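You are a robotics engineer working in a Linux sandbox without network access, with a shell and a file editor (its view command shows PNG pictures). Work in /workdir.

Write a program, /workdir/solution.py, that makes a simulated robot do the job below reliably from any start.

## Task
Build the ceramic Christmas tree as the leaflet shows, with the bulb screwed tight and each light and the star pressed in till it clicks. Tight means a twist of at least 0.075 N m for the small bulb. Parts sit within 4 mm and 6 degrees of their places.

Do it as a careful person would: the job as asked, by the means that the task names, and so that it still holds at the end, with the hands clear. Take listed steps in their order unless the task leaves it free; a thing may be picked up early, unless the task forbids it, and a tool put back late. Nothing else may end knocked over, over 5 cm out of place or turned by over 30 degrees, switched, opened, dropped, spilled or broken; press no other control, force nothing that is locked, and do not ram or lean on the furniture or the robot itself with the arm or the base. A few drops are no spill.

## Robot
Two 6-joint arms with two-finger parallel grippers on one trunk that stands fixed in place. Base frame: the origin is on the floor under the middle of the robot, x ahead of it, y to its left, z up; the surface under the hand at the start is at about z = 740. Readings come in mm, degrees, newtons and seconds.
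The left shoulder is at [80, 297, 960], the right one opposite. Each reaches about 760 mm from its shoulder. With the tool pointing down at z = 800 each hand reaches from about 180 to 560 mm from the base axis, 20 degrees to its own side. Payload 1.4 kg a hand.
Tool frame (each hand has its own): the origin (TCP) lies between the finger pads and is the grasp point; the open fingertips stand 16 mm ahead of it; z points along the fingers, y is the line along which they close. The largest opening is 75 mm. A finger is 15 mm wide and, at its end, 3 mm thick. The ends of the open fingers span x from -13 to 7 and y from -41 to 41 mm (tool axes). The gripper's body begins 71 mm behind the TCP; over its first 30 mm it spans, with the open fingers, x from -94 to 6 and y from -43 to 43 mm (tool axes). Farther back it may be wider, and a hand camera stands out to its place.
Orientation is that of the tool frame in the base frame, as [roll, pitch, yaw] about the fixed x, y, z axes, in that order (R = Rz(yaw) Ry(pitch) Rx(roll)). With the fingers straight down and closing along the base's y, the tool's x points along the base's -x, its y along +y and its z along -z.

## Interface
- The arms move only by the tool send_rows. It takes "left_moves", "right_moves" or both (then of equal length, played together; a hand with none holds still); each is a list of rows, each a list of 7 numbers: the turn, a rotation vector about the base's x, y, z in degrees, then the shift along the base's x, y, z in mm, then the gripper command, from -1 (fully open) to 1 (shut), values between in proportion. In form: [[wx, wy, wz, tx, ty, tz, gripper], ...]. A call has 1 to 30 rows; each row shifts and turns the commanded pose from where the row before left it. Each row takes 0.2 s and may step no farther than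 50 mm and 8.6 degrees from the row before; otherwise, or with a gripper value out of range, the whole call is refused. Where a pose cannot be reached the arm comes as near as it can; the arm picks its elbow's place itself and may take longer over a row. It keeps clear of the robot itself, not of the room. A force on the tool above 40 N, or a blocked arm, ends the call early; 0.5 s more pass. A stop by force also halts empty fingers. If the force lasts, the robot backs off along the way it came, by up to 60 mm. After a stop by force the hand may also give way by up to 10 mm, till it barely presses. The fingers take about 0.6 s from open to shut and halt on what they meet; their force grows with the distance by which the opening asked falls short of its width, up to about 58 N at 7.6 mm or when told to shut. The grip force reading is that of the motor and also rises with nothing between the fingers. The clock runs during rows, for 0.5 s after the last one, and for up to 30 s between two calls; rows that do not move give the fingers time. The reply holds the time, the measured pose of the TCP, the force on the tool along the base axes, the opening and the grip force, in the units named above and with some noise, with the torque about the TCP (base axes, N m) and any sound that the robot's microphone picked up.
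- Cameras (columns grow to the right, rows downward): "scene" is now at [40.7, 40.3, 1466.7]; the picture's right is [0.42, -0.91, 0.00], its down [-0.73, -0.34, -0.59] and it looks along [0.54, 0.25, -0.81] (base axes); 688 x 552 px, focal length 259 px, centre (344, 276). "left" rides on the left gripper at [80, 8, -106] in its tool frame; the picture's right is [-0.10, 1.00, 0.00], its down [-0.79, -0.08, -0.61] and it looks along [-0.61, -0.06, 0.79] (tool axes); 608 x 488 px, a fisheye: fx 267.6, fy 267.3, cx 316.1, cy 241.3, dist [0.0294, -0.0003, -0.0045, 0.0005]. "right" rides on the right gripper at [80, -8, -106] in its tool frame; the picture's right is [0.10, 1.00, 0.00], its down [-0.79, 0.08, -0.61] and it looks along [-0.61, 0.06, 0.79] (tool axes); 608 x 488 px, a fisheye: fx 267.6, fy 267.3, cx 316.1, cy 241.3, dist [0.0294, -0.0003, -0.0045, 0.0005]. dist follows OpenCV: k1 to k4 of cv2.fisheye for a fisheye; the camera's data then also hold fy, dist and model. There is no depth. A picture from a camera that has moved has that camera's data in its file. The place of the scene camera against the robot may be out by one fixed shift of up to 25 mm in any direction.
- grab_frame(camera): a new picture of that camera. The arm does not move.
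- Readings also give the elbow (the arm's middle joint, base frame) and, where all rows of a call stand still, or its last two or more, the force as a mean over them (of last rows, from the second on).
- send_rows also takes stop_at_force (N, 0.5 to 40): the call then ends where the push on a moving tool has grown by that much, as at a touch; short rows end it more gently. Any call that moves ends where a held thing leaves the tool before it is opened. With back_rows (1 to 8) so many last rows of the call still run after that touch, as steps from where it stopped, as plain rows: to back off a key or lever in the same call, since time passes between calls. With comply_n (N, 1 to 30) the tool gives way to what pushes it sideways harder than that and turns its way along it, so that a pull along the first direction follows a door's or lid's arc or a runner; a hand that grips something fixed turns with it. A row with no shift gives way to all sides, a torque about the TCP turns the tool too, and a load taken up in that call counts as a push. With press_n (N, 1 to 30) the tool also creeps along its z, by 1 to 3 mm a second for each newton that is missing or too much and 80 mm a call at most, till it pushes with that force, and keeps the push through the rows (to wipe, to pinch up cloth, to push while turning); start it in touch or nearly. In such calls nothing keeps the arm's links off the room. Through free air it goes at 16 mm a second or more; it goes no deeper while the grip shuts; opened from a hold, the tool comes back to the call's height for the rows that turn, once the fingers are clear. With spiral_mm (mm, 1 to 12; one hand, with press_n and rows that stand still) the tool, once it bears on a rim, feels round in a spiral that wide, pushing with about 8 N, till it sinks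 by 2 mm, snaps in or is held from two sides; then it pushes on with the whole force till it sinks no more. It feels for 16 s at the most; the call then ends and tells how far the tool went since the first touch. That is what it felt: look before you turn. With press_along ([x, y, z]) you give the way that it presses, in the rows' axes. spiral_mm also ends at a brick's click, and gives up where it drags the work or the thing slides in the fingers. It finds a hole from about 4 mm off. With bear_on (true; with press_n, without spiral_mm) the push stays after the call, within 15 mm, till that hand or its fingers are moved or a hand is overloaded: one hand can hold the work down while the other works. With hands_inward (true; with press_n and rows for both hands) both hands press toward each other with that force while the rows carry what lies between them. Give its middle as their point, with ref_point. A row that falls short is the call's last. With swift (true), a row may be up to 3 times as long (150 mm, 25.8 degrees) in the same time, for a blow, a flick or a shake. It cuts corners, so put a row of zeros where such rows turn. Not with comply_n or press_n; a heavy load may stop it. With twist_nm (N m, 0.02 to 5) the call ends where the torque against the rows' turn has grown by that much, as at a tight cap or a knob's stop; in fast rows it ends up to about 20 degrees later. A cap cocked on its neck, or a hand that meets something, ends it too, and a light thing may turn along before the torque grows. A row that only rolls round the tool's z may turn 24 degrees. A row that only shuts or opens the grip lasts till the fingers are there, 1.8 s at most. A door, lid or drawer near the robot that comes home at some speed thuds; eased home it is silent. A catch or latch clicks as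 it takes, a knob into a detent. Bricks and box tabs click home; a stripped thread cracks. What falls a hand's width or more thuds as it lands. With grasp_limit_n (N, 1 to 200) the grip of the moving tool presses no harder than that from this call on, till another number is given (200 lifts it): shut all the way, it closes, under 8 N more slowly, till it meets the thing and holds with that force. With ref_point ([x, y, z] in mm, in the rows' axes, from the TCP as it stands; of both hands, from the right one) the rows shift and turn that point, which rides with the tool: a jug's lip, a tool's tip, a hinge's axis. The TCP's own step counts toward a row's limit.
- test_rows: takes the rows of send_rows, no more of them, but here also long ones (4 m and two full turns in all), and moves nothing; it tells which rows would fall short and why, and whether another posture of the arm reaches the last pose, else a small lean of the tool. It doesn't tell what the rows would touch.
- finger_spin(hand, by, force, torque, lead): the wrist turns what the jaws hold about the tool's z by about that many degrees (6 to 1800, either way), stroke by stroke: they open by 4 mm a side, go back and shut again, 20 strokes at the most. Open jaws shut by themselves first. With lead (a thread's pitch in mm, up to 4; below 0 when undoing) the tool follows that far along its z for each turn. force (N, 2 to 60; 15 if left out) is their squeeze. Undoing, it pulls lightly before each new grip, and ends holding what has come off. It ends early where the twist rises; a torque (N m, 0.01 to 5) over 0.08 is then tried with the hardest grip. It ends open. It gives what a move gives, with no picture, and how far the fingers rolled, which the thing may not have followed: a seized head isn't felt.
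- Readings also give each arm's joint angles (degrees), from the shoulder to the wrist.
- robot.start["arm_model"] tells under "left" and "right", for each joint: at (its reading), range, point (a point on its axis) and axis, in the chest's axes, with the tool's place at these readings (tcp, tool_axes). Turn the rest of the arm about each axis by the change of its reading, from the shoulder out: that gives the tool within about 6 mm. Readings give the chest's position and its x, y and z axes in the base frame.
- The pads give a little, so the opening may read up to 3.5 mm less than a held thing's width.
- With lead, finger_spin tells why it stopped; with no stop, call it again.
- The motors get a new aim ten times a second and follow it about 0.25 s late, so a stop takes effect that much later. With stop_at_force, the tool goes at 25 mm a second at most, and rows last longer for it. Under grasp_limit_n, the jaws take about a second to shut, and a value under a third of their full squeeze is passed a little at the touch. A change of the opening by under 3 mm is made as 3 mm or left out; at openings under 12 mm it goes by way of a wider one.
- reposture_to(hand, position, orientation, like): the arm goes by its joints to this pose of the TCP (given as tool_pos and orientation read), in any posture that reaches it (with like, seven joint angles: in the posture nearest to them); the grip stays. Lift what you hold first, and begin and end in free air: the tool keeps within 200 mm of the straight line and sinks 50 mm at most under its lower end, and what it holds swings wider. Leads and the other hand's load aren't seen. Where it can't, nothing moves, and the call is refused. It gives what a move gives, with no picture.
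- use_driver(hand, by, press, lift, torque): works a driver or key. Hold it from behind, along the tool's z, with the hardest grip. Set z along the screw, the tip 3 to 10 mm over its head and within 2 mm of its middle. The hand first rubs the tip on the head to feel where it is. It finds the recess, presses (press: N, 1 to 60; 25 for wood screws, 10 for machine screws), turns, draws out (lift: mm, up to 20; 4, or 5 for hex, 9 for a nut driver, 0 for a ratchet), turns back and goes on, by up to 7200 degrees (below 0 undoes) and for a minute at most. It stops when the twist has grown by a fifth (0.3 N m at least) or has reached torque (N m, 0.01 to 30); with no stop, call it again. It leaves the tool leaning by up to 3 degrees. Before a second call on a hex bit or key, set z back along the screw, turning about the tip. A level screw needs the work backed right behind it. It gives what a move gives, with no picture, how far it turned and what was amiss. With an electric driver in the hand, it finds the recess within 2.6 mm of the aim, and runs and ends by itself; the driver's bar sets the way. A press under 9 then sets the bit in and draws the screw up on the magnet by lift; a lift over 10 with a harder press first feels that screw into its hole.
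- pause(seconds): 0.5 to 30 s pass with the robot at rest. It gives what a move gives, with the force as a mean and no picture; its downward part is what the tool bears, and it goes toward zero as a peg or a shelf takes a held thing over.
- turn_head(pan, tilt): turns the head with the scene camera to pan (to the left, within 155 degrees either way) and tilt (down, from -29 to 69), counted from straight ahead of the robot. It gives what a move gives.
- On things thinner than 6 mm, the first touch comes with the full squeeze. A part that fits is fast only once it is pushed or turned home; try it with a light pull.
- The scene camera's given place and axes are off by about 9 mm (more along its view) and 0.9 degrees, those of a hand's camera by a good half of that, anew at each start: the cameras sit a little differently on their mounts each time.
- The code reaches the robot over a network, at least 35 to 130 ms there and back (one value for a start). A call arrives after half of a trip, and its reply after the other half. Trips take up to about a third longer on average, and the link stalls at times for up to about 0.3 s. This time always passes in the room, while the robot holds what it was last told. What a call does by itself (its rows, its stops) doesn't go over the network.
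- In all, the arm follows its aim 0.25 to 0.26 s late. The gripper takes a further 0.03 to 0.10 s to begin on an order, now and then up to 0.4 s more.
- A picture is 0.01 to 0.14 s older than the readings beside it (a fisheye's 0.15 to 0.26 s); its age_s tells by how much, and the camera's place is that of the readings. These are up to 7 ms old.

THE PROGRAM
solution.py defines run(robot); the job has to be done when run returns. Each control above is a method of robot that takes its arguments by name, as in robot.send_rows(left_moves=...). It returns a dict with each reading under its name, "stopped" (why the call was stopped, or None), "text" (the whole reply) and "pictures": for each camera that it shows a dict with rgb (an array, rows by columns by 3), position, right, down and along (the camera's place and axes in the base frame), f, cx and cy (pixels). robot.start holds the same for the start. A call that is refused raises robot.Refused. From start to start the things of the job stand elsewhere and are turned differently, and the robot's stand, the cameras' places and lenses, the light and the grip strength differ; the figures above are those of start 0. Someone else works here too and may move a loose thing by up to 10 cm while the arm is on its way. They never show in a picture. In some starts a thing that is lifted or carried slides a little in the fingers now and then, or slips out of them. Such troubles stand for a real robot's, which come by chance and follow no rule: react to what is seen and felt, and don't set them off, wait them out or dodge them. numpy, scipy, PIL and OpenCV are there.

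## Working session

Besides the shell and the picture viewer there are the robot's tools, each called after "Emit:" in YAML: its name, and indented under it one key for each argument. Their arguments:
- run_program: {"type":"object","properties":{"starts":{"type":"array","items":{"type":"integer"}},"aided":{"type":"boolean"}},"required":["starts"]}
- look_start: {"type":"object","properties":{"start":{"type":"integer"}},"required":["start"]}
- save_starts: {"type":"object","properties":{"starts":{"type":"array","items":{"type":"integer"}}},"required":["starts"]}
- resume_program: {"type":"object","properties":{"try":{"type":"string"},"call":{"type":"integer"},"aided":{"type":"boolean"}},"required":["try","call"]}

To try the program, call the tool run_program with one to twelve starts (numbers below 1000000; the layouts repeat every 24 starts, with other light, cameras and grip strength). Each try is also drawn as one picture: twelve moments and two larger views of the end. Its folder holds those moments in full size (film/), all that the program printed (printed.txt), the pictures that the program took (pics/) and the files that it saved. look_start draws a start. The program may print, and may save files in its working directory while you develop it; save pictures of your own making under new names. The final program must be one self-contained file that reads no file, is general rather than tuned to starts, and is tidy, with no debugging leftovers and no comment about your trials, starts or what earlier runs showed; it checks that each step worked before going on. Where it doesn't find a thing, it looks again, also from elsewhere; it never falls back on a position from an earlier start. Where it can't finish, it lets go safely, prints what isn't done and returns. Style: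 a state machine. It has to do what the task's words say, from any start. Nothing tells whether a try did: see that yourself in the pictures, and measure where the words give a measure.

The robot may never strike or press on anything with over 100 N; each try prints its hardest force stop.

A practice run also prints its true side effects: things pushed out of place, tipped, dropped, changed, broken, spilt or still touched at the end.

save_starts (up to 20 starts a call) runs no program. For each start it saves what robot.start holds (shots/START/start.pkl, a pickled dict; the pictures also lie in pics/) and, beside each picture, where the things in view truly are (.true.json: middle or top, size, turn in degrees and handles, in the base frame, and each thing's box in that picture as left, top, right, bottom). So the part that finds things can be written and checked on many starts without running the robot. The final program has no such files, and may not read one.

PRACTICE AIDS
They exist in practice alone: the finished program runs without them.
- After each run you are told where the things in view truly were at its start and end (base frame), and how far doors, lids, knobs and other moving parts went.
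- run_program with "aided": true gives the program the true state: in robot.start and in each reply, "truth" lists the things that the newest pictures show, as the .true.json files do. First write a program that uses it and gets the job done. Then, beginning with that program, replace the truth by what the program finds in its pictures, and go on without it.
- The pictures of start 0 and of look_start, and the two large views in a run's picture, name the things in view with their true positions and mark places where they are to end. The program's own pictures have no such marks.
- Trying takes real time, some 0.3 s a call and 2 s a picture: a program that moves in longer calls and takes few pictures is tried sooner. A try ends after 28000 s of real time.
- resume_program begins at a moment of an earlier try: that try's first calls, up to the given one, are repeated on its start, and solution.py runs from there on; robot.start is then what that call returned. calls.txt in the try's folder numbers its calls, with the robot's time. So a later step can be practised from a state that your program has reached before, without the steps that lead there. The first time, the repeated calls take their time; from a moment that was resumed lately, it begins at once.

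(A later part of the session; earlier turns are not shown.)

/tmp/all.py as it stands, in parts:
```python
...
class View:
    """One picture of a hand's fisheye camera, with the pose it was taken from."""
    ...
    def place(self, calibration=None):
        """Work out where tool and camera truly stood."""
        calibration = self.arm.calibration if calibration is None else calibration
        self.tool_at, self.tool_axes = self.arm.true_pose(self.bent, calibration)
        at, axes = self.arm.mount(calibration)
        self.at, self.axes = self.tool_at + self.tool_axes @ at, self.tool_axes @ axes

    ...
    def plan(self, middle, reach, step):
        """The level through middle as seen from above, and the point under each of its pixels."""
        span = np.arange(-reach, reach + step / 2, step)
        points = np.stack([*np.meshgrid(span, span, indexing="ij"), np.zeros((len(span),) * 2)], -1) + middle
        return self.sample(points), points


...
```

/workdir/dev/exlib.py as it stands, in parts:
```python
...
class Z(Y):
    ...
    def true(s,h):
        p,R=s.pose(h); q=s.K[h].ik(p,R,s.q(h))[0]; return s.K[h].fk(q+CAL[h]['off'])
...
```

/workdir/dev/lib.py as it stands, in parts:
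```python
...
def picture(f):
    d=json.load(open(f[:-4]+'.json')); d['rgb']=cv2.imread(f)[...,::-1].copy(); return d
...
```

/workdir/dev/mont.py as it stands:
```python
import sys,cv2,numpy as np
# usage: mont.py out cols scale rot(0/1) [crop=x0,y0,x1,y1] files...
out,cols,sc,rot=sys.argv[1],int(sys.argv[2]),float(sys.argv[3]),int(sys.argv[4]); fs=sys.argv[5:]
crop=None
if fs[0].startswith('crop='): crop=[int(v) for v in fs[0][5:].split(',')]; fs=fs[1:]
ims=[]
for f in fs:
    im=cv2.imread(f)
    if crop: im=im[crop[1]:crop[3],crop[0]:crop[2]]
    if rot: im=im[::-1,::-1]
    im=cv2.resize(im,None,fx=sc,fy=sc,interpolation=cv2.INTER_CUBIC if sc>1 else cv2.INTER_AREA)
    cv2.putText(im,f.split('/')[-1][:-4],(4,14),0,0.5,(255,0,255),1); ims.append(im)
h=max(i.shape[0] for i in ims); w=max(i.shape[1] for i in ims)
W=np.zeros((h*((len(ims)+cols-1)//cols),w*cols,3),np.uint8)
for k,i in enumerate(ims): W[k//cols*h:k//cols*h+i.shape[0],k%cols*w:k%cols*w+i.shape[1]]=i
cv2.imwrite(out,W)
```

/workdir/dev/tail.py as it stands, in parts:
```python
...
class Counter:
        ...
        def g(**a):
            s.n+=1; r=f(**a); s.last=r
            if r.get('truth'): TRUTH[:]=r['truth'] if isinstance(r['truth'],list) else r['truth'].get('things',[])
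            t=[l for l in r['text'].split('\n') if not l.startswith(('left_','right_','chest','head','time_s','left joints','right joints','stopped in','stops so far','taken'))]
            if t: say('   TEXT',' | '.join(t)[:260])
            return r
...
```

Emit:
run_program:
  starts: [0]
  aided: true

```text
start 0: the program ran to its end; ended at 143 s after 68 calls; force stops 0; side effects: none; picture: runs/026_start0/film.png
truly, at the start (base frame, mm): tree base middle [464.0, 243.0, 763.0], turned -87.0 degrees; large tree tier middle [435.0, 441.0, 776.0], turned -180.0 degrees; middle tree tier middle [317.0, 671.0, 773.0], turned 151.0 degrees; small tree tier middle [595.0, 642.0, 781.0], turned -55.0 degrees; small bulb middle [274.0, -16.0, 751.0], turned -138.0 degrees; red peg light middle [292.0, -171.0, 746.0], turned -46.0 degrees; red peg light middle [588.0, -11.0, 746.0], turned -21.0 degrees; red peg light middle [282.0, 133.0, 746.0], turned -61.0 degrees; red peg light middle [391.0, 132.0, 746.0], turned -155.0 degrees; red peg light middle [507.0, -215.0, 746.0], turned 58.0 degrees; yellow peg light middle [264.0, 220.0, 746.0], turned -22.0 degrees; yellow peg light middle [577.0, 218.0, 746.0], turned -156.0 degrees; yellow peg light middle [478.0, 112.0, 746.0], turned 149.0 degrees; yellow peg light middle [368.0, -179.0, 746.0], turned 52.0 degrees; yellow peg light middle [543.0, 124.0, 746.0], turned -164.0 degrees; blue peg light middle [340.0, 228.0, 746.0], turned -150.0 degrees
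truly, at the end (base frame, mm): tree base middle [464.0, 243.0, 763.0], turned -87.0 degrees; large tree tier middle [435.0, 441.0, 776.0], turned -180.0 degrees; middle tree tier middle [317.0, 671.0, 773.0], turned 151.0 degrees; small tree tier middle [595.0, 642.0, 781.0], turned -55.0 degrees; small bulb middle [274.0, -16.0, 751.0], turned -138.0 degrees; red peg light middle [292.0, -171.0, 746.0], turned -46.0 degrees; red peg light middle [588.0, -11.0, 746.0], turned -21.0 degrees; red peg light middle [658.0, -122.0, 746.0], turned -170.0 degrees; red peg light middle [282.0, 133.0, 746.0], turned -61.0 degrees; red peg light middle [391.0, 132.0, 746.0], turned -155.0 degrees; red peg light middle [507.0, -215.0, 746.0], turned 58.0 degrees; yellow peg light middle [264.0, 220.0, 746.0], turned -22.0 degrees; yellow peg light middle [577.0, 218.0, 746.0], turned -156.0 degrees; yellow peg light middle [478.0, 112.0, 746.0], turned 149.0 degrees; yellow peg light middle [368.0, -179.0, 746.0], turned 52.0 degrees; yellow peg light middle [543.0, 124.0, 746.0], turned -164.0 degrees
  68 end None real 204
```

```bash
cd /workdir; cat runs/026_start0/log.txt; P=runs/026_start0/pics; python3 dev/mont.py /tmp/m.png 4 0.75 1 $(ls $P/*left.png $P/*right.png | sort | tail -10)
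```

```text
   0 == calibrate t 0.0 real 0
  46 == survey t 97.6 real 146
  68 end None real 204
```

View /tmp/m.png

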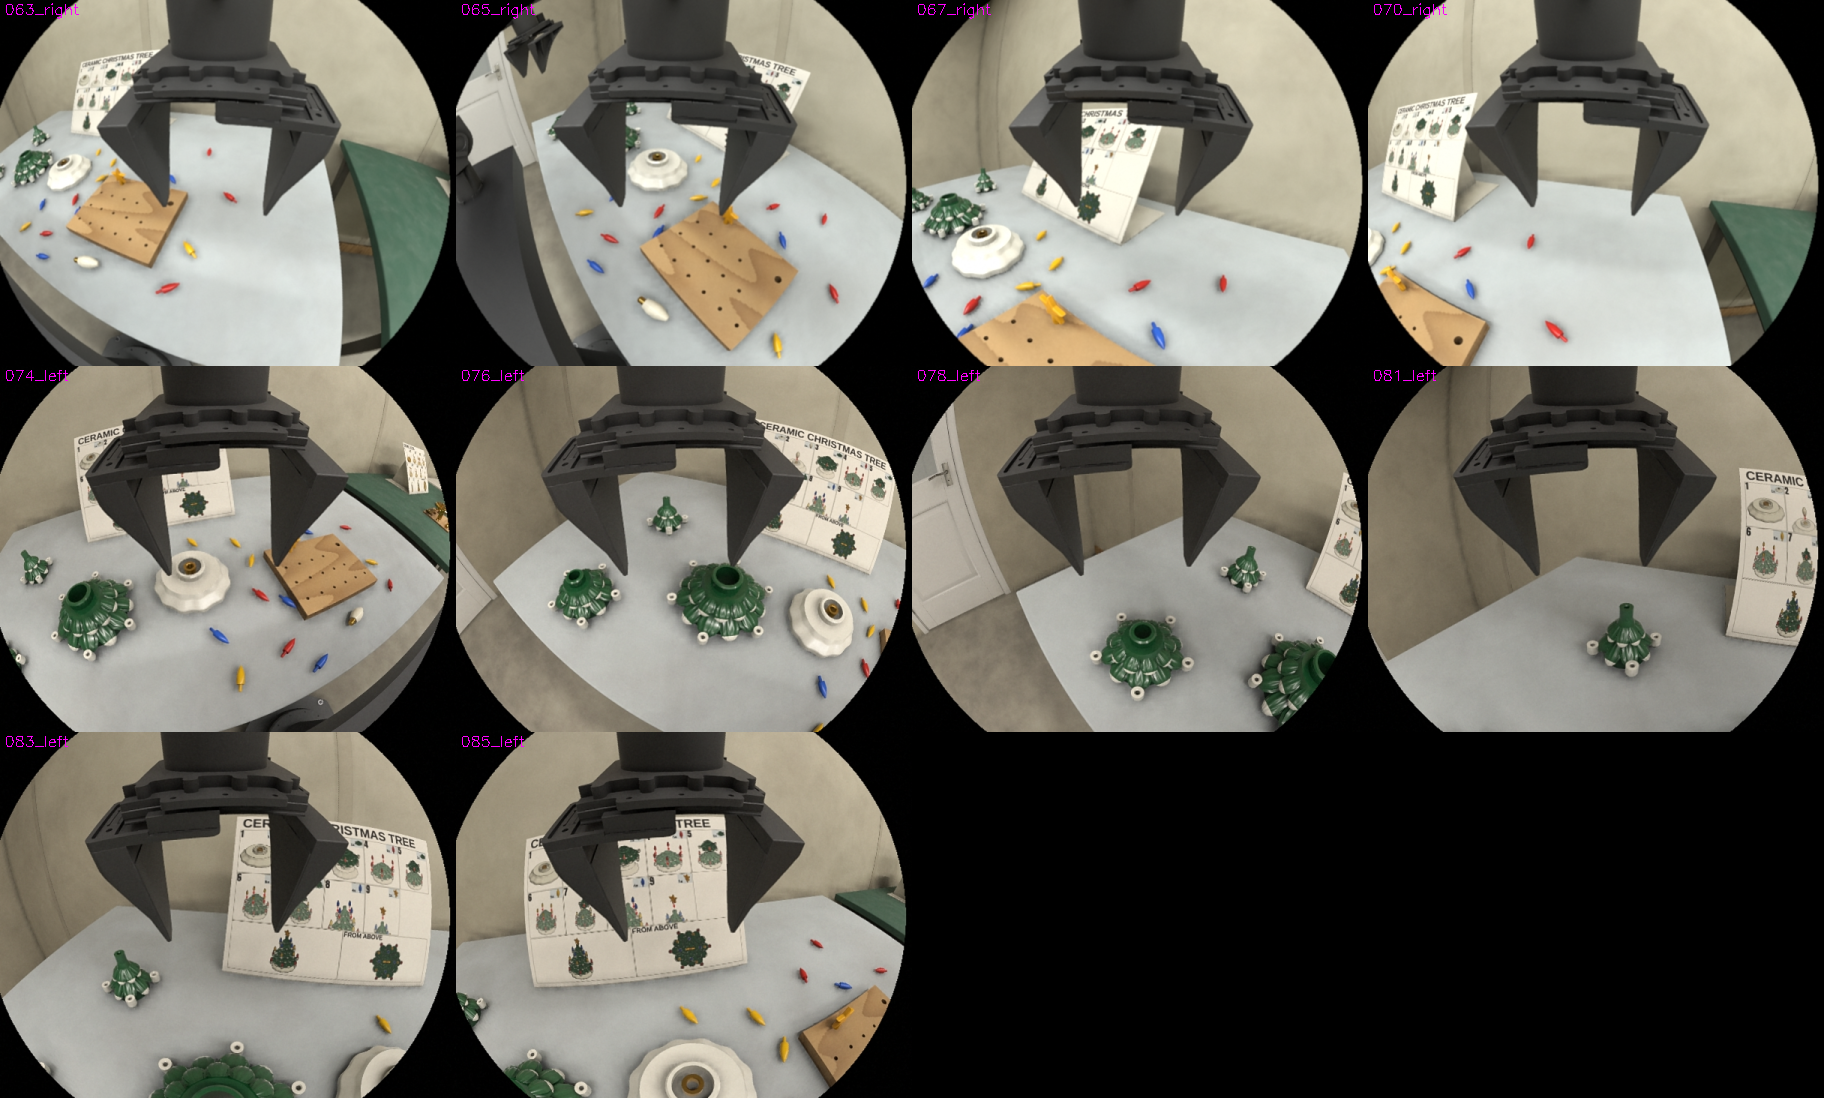

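Emit:
run_program:
  starts: [2,15,22,1]

```text
start 2: the program ran to its end; ended at 154 s after 68 calls; force stops 0; side effects: none; picture: runs/027_start2/film.png
truly, at the start (base frame, mm): tree base middle [592.0, 217.0, 763.0], turned -156.0 degrees; large tree tier middle [564.0, 472.0, 776.0], turned -49.0 degrees; middle tree tier middle [376.0, 618.0, 773.0], turned -38.0 degrees; small tree tier middle [687.0, 726.0, 781.0], turned 121.0 degrees; small bulb middle [301.0, -50.0, 751.0], turned -175.0 degrees; red peg light middle [629.0, -30.0, 746.0], turned -96.0 degrees; red peg light middle [424.0, 300.0, 746.0], turned -32.0 degrees; red peg light middle [376.0, 213.0, 746.0], turned 4.0 degrees; red peg light middle [319.0, -118.0, 746.0], turned -177.0 degrees; red peg light middle [358.0, -179.0, 746.0], turned -8.0 degrees; red peg light middle [453.0, -232.0, 746.0], turned 10.0 degrees; yellow peg light middle [345.0, 29.0, 746.0], turned -100.0 degrees; yellow peg light middle [448.0, 198.0, 746.0], turned 9.0 degrees; yellow peg light middle [309.0, 227.0, 746.0], turned 36.0 degrees; yellow peg light middle [640.0, 42.0, 746.0], turned 60.0 degrees; yellow peg light middle [580.0, -83.0, 746.0], turned 45.0 degrees
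truly, at the end (base frame, mm): tree base middle [592.0, 217.0, 763.0], turned -156.0 degrees; large tree tier middle [564.0, 472.0, 776.0], turned -49.0 degrees; middle tree tier middle [376.0, 618.0, 773.0], turned -38.0 degrees; small tree tier middle [687.0, 726.0, 781.0], turned 121.0 degrees; small bulb middle [301.0, -50.0, 751.0], turned -175.0 degrees; red peg light middle [629.0, -30.0, 746.0], turned -96.0 degrees; red peg light middle [424.0, 300.0, 746.0], turned -32.0 degrees; red peg light middle [376.0, 213.0, 746.0], turned 4.0 degrees; red peg light middle [319.0, -118.0, 746.0], turned -177.0 degrees; red peg light middle [358.0, -179.0, 746.0], turned -8.0 degrees; red peg light middle [453.0, -232.0, 746.0], turned 10.0 degrees; yellow peg light middle [345.0, 29.0, 746.0], turned -100.0 degrees; yellow peg light middle [448.0, 198.0, 746.0], turned 9.0 degrees; yellow peg light middle [309.0, 227.0, 746.0], turned 36.0 degrees; yellow peg light middle [640.0, 42.0, 746.0], turned 60.0 degrees; yellow peg light middle [580.0, -83.0, 746.0], turned 45.0 degrees
  68 end None real 210

start 15: the program ran to its end; ended at 140 s after 69 calls; force stops 0; side effects: none; picture: runs/027_start15/film.png
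truly, at the start (base frame, mm): tree base middle [550.0, 150.0, 763.0], turned -90.0 degrees; large tree tier middle [485.0, 375.0, 776.0], turned -17.0 degrees; middle tree tier middle [485.0, 569.0, 773.0], turned -25.0 degrees; small tree tier middle [658.0, 647.0, 781.0], turned 81.0 degrees; small bulb middle [355.0, -217.0, 751.0], turned 104.0 degrees; red peg light middle [739.0, -26.0, 746.0], turned 85.0 degrees; red peg light middle [590.0, -288.0, 746.0], turned 175.0 degrees; red peg light middle [395.0, -38.0, 746.0], turned 140.0 degrees; red peg light middle [465.0, -286.0, 746.0], turned -30.0 degrees; red peg light middle [371.0, -172.0, 746.0], turned -169.0 degrees; red peg light middle [401.0, 163.0, 746.0], turned -178.0 degrees; yellow peg light middle [400.0, 224.0, 746.0], turned -127.0 degrees; yellow peg light middle [346.0, -277.0, 746.0], turned -126.0 degrees; yellow peg light middle [428.0, 117.0, 746.0], turned 13.0 degrees; yellow peg light middle [378.0, 55.0, 746.0], turned 14.0 degrees; yellow peg light middle [674.0, 5.0, 746.0], turned 52.0 degrees
truly, at the end (base frame, mm): tree base middle [550.0, 150.0, 763.0], turned -90.0 degrees; large tree tier middle [485.0, 375.0, 776.0], turned -17.0 degrees; middle tree tier middle [485.0, 569.0, 773.0], turned -25.0 degrees; small tree tier middle [658.0, 647.0, 781.0], turned 81.0 degrees; small bulb middle [355.0, -217.0, 751.0], turned 104.0 degrees; red peg light middle [739.0, -26.0, 746.0], turned 85.0 degrees; red peg light middle [590.0, -288.0, 746.0], turned 175.0 degrees; red peg light middle [395.0, -38.0, 746.0], turned 140.0 degrees; red peg light middle [465.0, -286.0, 746.0], turned -30.0 degrees; red peg light middle [371.0, -172.0, 746.0], turned -169.0 degrees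; red peg light middle [401.0, 163.0, 746.0], turned -178.0 degrees; yellow peg light middle [400.0, 224.0, 746.0], turned -127.0 degrees; yellow peg light middle [346.0, -277.0, 746.0], turned -126.0 degrees; yellow peg light middle [428.0, 117.0, 746.0], turned 13.0 degrees; yellow peg light middle [378.0, 55.0, 746.0], turned 14.0 degrees; yellow peg light middle [674.0, 5.0, 746.0], turned 52.0 degrees
  69 end None real 198

start 22: the program ran to its end; ended at 140 s after 68 calls; force stops 0; side effects: none; picture: runs/027_start22/film.png
truly, at the start (base frame, mm): tree base middle [546.0, 315.0, 763.0], turned 83.0 degrees; large tree tier middle [609.0, 516.0, 776.0], turned 5.0 degrees; middle tree tier middle [457.0, 784.0, 773.0], turned 93.0 degrees; small tree tier middle [628.0, 776.0, 781.0], turned -35.0 degrees; small bulb middle [461.0, 170.0, 751.0], turned -153.0 degrees; red peg light middle [434.0, 281.0, 746.0], turned -111.0 degrees; red peg light middle [705.0, 81.0, 746.0], turned 52.0 degrees; red peg light middle [475.0, -132.0, 746.0], turned -163.0 degrees; red peg light middle [394.0, 383.0, 746.0], turned 78.0 degrees; red peg light middle [568.0, 173.0, 746.0], turned 80.0 degrees; red peg light middle [351.0, 196.0, 746.0], turned 42.0 degrees; yellow peg light middle [461.0, 424.0, 746.0], turned 4.0 degrees; yellow peg light middle [413.0, 186.0, 746.0], turned 2.0 degrees; yellow peg light middle [612.0, 171.0, 746.0], turned 138.0 degrees; yellow peg light middle [345.0, 312.0, 746.0], turned -72.0 degrees; yellow peg light middle [525.0, 75.0, 768.0], turned -120.0 degrees
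truly, at the end (base frame, mm): tree base middle [546.0, 315.0, 763.0], turned 83.0 degrees; large tree tier middle [609.0, 516.0, 776.0], turned 5.0 degrees; middle tree tier middle [457.0, 784.0, 773.0], turned 93.0 degrees; small tree tier middle [628.0, 776.0, 781.0], turned -35.0 degrees; small bulb middle [461.0, 170.0, 751.0], turned -153.0 degrees; red peg light middle [434.0, 281.0, 746.0], turned -111.0 degrees; red peg light middle [705.0, 81.0, 746.0], turned 52.0 degrees; red peg light middle [475.0, -132.0, 746.0], turned -163.0 degrees; red peg light middle [394.0, 383.0, 746.0], turned 78.0 degrees; red peg light middle [568.0, 173.0, 746.0], turned 80.0 degrees; red peg light middle [351.0, 196.0, 746.0], turned 42.0 degrees; yellow peg light middle [461.0, 424.0, 746.0], turned 4.0 degrees; yellow peg light middle [413.0, 186.0, 746.0], turned 2.0 degrees; yellow peg light middle [612.0, 171.0, 746.0], turned 138.0 degrees; yellow peg light middle [345.0, 312.0, 746.0], turned -72.0 degrees; yellow peg light middle [525.0, 75.0, 768.0], turned -120.0 degrees
  68 end None real 197

start 1: the program ran to its end; ended at 148 s after 68 calls; force stops 0; side effects: none; picture: runs/027_start1/film.png
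truly, at the start (base frame, mm): tree base middle [463.0, 249.0, 763.0], turned -85.0 degrees; large tree tier middle [575.0, 447.0, 776.0], turned -7.0 degrees; middle tree tier middle [379.0, 657.0, 773.0], turned -32.0 degrees; small tree tier middle [622.0, 638.0, 781.0], turned 41.0 degrees; small bulb middle [328.0, 140.0, 751.0], turned 146.0 degrees; red peg light middle [334.0, 205.0, 746.0], turned -5.0 degrees; red peg light middle [586.0, 240.0, 746.0], turned -103.0 degrees; red peg light middle [292.0, 2.0, 746.0], turned 59.0 degrees; red peg light middle [356.0, 27.0, 746.0], turned -178.0 degrees; red peg light middle [526.0, 130.0, 746.0], turned -3.0 degrees; red peg light middle [454.0, 136.0, 746.0], turned 101.0 degrees; yellow peg light middle [288.0, 375.0, 746.0], turned 110.0 degrees; yellow peg light middle [608.0, 168.0, 746.0], turned 75.0 degrees; yellow peg light middle [393.0, -211.0, 746.0], turned 61.0 degrees; yellow peg light middle [600.0, -24.0, 746.0], turned -87.0 degrees; yellow peg light middle [395.0, -110.0, 768.0], turned 85.0 degrees
truly, at the end (base frame, mm): tree base middle [463.0, 249.0, 763.0], turned -85.0 degrees; large tree tier middle [575.0, 447.0, 776.0], turned -7.0 degrees; middle tree tier middle [379.0, 657.0, 773.0], turned -32.0 degrees; small tree tier middle [622.0, 638.0, 781.0], turned 41.0 degrees; small bulb middle [328.0, 140.0, 751.0], turned 146.0 degrees; red peg light middle [334.0, 205.0, 746.0], turned -5.0 degrees; red peg light middle [586.0, 240.0, 746.0], turned -103.0 degrees; red peg light middle [292.0, 2.0, 746.0], turned 59.0 degrees; red peg light middle [356.0, 27.0, 746.0], turned -178.0 degrees; red peg light middle [526.0, 130.0, 746.0], turned -3.0 degrees; red peg light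 middle [454.0, 136.0, 746.0], turned 101.0 degrees; yellow peg light middle [288.0, 375.0, 746.0], turned 110.0 degrees; yellow peg light middle [608.0, 168.0, 746.0], turned 75.0 degrees; yellow peg light middle [393.0, -211.0, 746.0], turned 61.0 degrees; yellow peg light middle [600.0, -24.0, 746.0], turned -87.0 degrees; yellow peg light middle [395.0, -110.0, 768.0], turned 85.0 degrees
  68 end None real 206
```

```bash
cd /workdir; ls -la --time-style=full-iso runs/026_start0/log.txt runs/027_start*/log.txt runs/027_start2/solution.py solution.py; cat runs/027_start2/log.txt; ls -la --time-style=full-iso runs/027_start2/pics | sed -n '8,14p'; nproc
```

```text
-rw-r--r-- 1 agent agent    85 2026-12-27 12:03:15.844507020 +0000 runs/026_start0/log.txt
-rw-r--r-- 1 agent agent    86 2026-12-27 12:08:11.730768829 +0000 runs/027_start1/log.txt
-rw-r--r-- 1 agent agent    85 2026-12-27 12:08:03.252951736 +0000 runs/027_start15/log.txt
-rw-r--r-- 1 agent agent    86 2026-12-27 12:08:14.872189995 +0000 runs/027_start2/log.txt
-rw-r--r-- 1 agent agent 50872 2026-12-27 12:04:44.012687511 +0000 runs/027_start2/solution.py
-rw-r--r-- 1 agent agent    85 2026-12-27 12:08:05.720249271 +0000 runs/027_start22/log.txt
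-rw-r--r-- 1 agent agent 50872 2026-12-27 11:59:08.115014979 +0000 solution.py
   0 == calibrate t 0.0 real 0
  46 == survey t 111.0 real 161
  68 end None real 210
-rw-r--r-- 1 agent agent    193 1970-01-01 00:00:00.000000000 +0000 000_scene.json
-rw-r--r-- 1 agent agent 506273 1970-01-01 00:00:00.000000000 +0000 000_scene.png
-rw-r--r-- 1 agent agent    270 1970-01-01 00:00:00.000000000 +0000 007_left.json
-rw-r--r-- 1 agent agent 447730 1970-01-01 00:00:00.000000000 +0000 007_left.png
-rw-r--r-- 1 agent agent    276 1970-01-01 00:00:00.000000000 +0000 010_left.json
-rw-r--r-- 1 agent agent 448293 1970-01-01 00:00:00.000000000 +0000 010_left.png
-rw-r--r-- 1 agent agent    274 1970-01-01 00:00:00.000000000 +0000 012_left.json
2
```

```bash
cd /workdir/dev; cat >> lib.py <<'E'
import types,io
_m=sys.modules.setdefault('sol',types.ModuleType('sol'))
for _c in (Builder,Rig,Arm,Scene,Tier,Piece,View,Obstacles): setattr(_m,_c.__name__,_c); _c.__module__='sol'
def load(run):
    d=glob.glob(f'/workdir/runs/{run}*')[0]; L=pickle.load(open(d+'/log.pkl','rb')); b=pickle.loads(L['states']['end'][1])
    fs=[f for f in sorted(glob.glob(d+'/pics/*.png'),key=lambda f:int(os.path.basename(f).split('_')[0])) if 'scene' not in f and not os.path.basename(f).startswith('000')]
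    fs=fs[len(fs)-len(L['views']):]
    class Lazy:
        def __len__(s): return len(fs)
        def __getitem__(s,i):
            if isinstance(i,slice): return [s[k] for k in range(len(fs))[i]]
            e=L['views'][i]; a=getattr(b,e['arm']); v=View(picture(fs[i]),a); v.bent=e['bent']; v.place(); v.e=e; v.f=fs[i]; v.n=e['n']; return v
        def at(s,n): return s[[e['n'] for e in L['views']].index(n)]
        entries=L['views']
    return b,Lazy(),L['states']
def truth(st):
    T=[]
    for f in glob.glob(f'/workdir/shots/{st%24}/pics/*.true.json'):
        d=json.load(open(f))
        for t in (d['things'] if isinstance(d,dict) else d):
            if not any(t['centre']==u['centre'] for u in T): T.append(t)
    return T
def bgr(im): return np.ascontiguousarray(im[...,::-1].clip(0,255).astype(np.uint8))
E
cat > /tmp/t.py <<'E'
import sys; sys.path.insert(0,'/workdir/dev')
from lib import *
out=[]
for run in ('026_start0','027_start2','027_start15','027_start22'):
    b,V,S=load(run); row=[]; print(b.scene.board,b.left.calibration,b.right.calibration,sep='\n')
    for v in (V[-5],V[-4],V[-1]):
        im,pts=v.plan(np.array([600,350,740.]),450,4); r,g,bl=np.moveaxis(cv2.blur(im,(3,3)),-1,0)
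        sat=(g-bl)/(im.max(2)+15); print(np.round([np.median(sat[(sat>0.03)&(g>140)]),np.median(g[(abs(sat)<0.02)&(g>90)])],2),end=' ')
        row.append(np.hstack([bgr(im),bgr(np.dstack([sat*1500,sat*1500,g]))])[::-1,::-1])
    out.append(np.hstack(row))
cv2.imwrite('/tmp/m.png',np.vstack(out))
E
python3 /tmp/t.py
```

```text
[354.43  54.5   -0.59]
[ 0.86  0.21  0.35 -4.22 -0.56  0.36  1.09  0.71  1.4  -1.02 -0.11 -0.6  -1.29  1.36  1.35  0.3  -1.16]
[ 0.08 -0.3   1.15 -2.55  1.74  0.26  3.98 -3.   -9.86 -0.26 -0.41  0.08  1.38 -1.48  3.57 -0.22 -0.7 ]
[  0.04 169.73] [  0.04 152.54] [  0.04 162.72] [440.56 119.22   0.4 ]
[-1.85 -0.76  0.92  2.82 -0.43 -2.55  2.98  4.24 -7.23 -0.11  0.75  0.45  3.08 -2.92 -2.87  0.16 -0.26]
[ 0.22 -2.29  1.55 -1.67 -1.81  3.77  6.67  2.36 -0.15  0.71 -0.68 -0.26 -3.12  2.82 -1.31 -1.16  0.01]
[  0.04 160.31] [  0.04 142.22] [  0.04 147.65] [436.29 -40.78  -0.53]
[ 0.39 -1.69 -0.25  2.65  2.13 -0.52 -5.17  2.88 -9.06  0.5   0.8  -0.5  -2.15 -2.68 -6.49  0.74  0.1 ]
[-1.18 -1.55  1.42  2.05 -1.62  1.46  2.39 -2.7  -3.92 -0.09 -0.45  0.47  2.35  2.38 -1.45 -0.35  0.1 ]
[  0.04 175.56] [  0.04 159.02] [  0.04 149.87] [440.56 119.22   0.4 ]
[-1.85 -0.76  0.92  2.82 -0.43 -2.55  2.98  4.24 -7.23 -0.11  0.75  0.45  3.08 -2.92 -2.87  0.16 -0.26]
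[ 0.22 -2.29  1.55 -1.67 -1.81  3.77  6.67  2.36 -0.15  0.71 -0.68 -0.26 -3.12  2.82 -1.31 -1.16  0.01]
[  0.04 160.31] [  0.04 142.22] [  0.04 147.65] 
```

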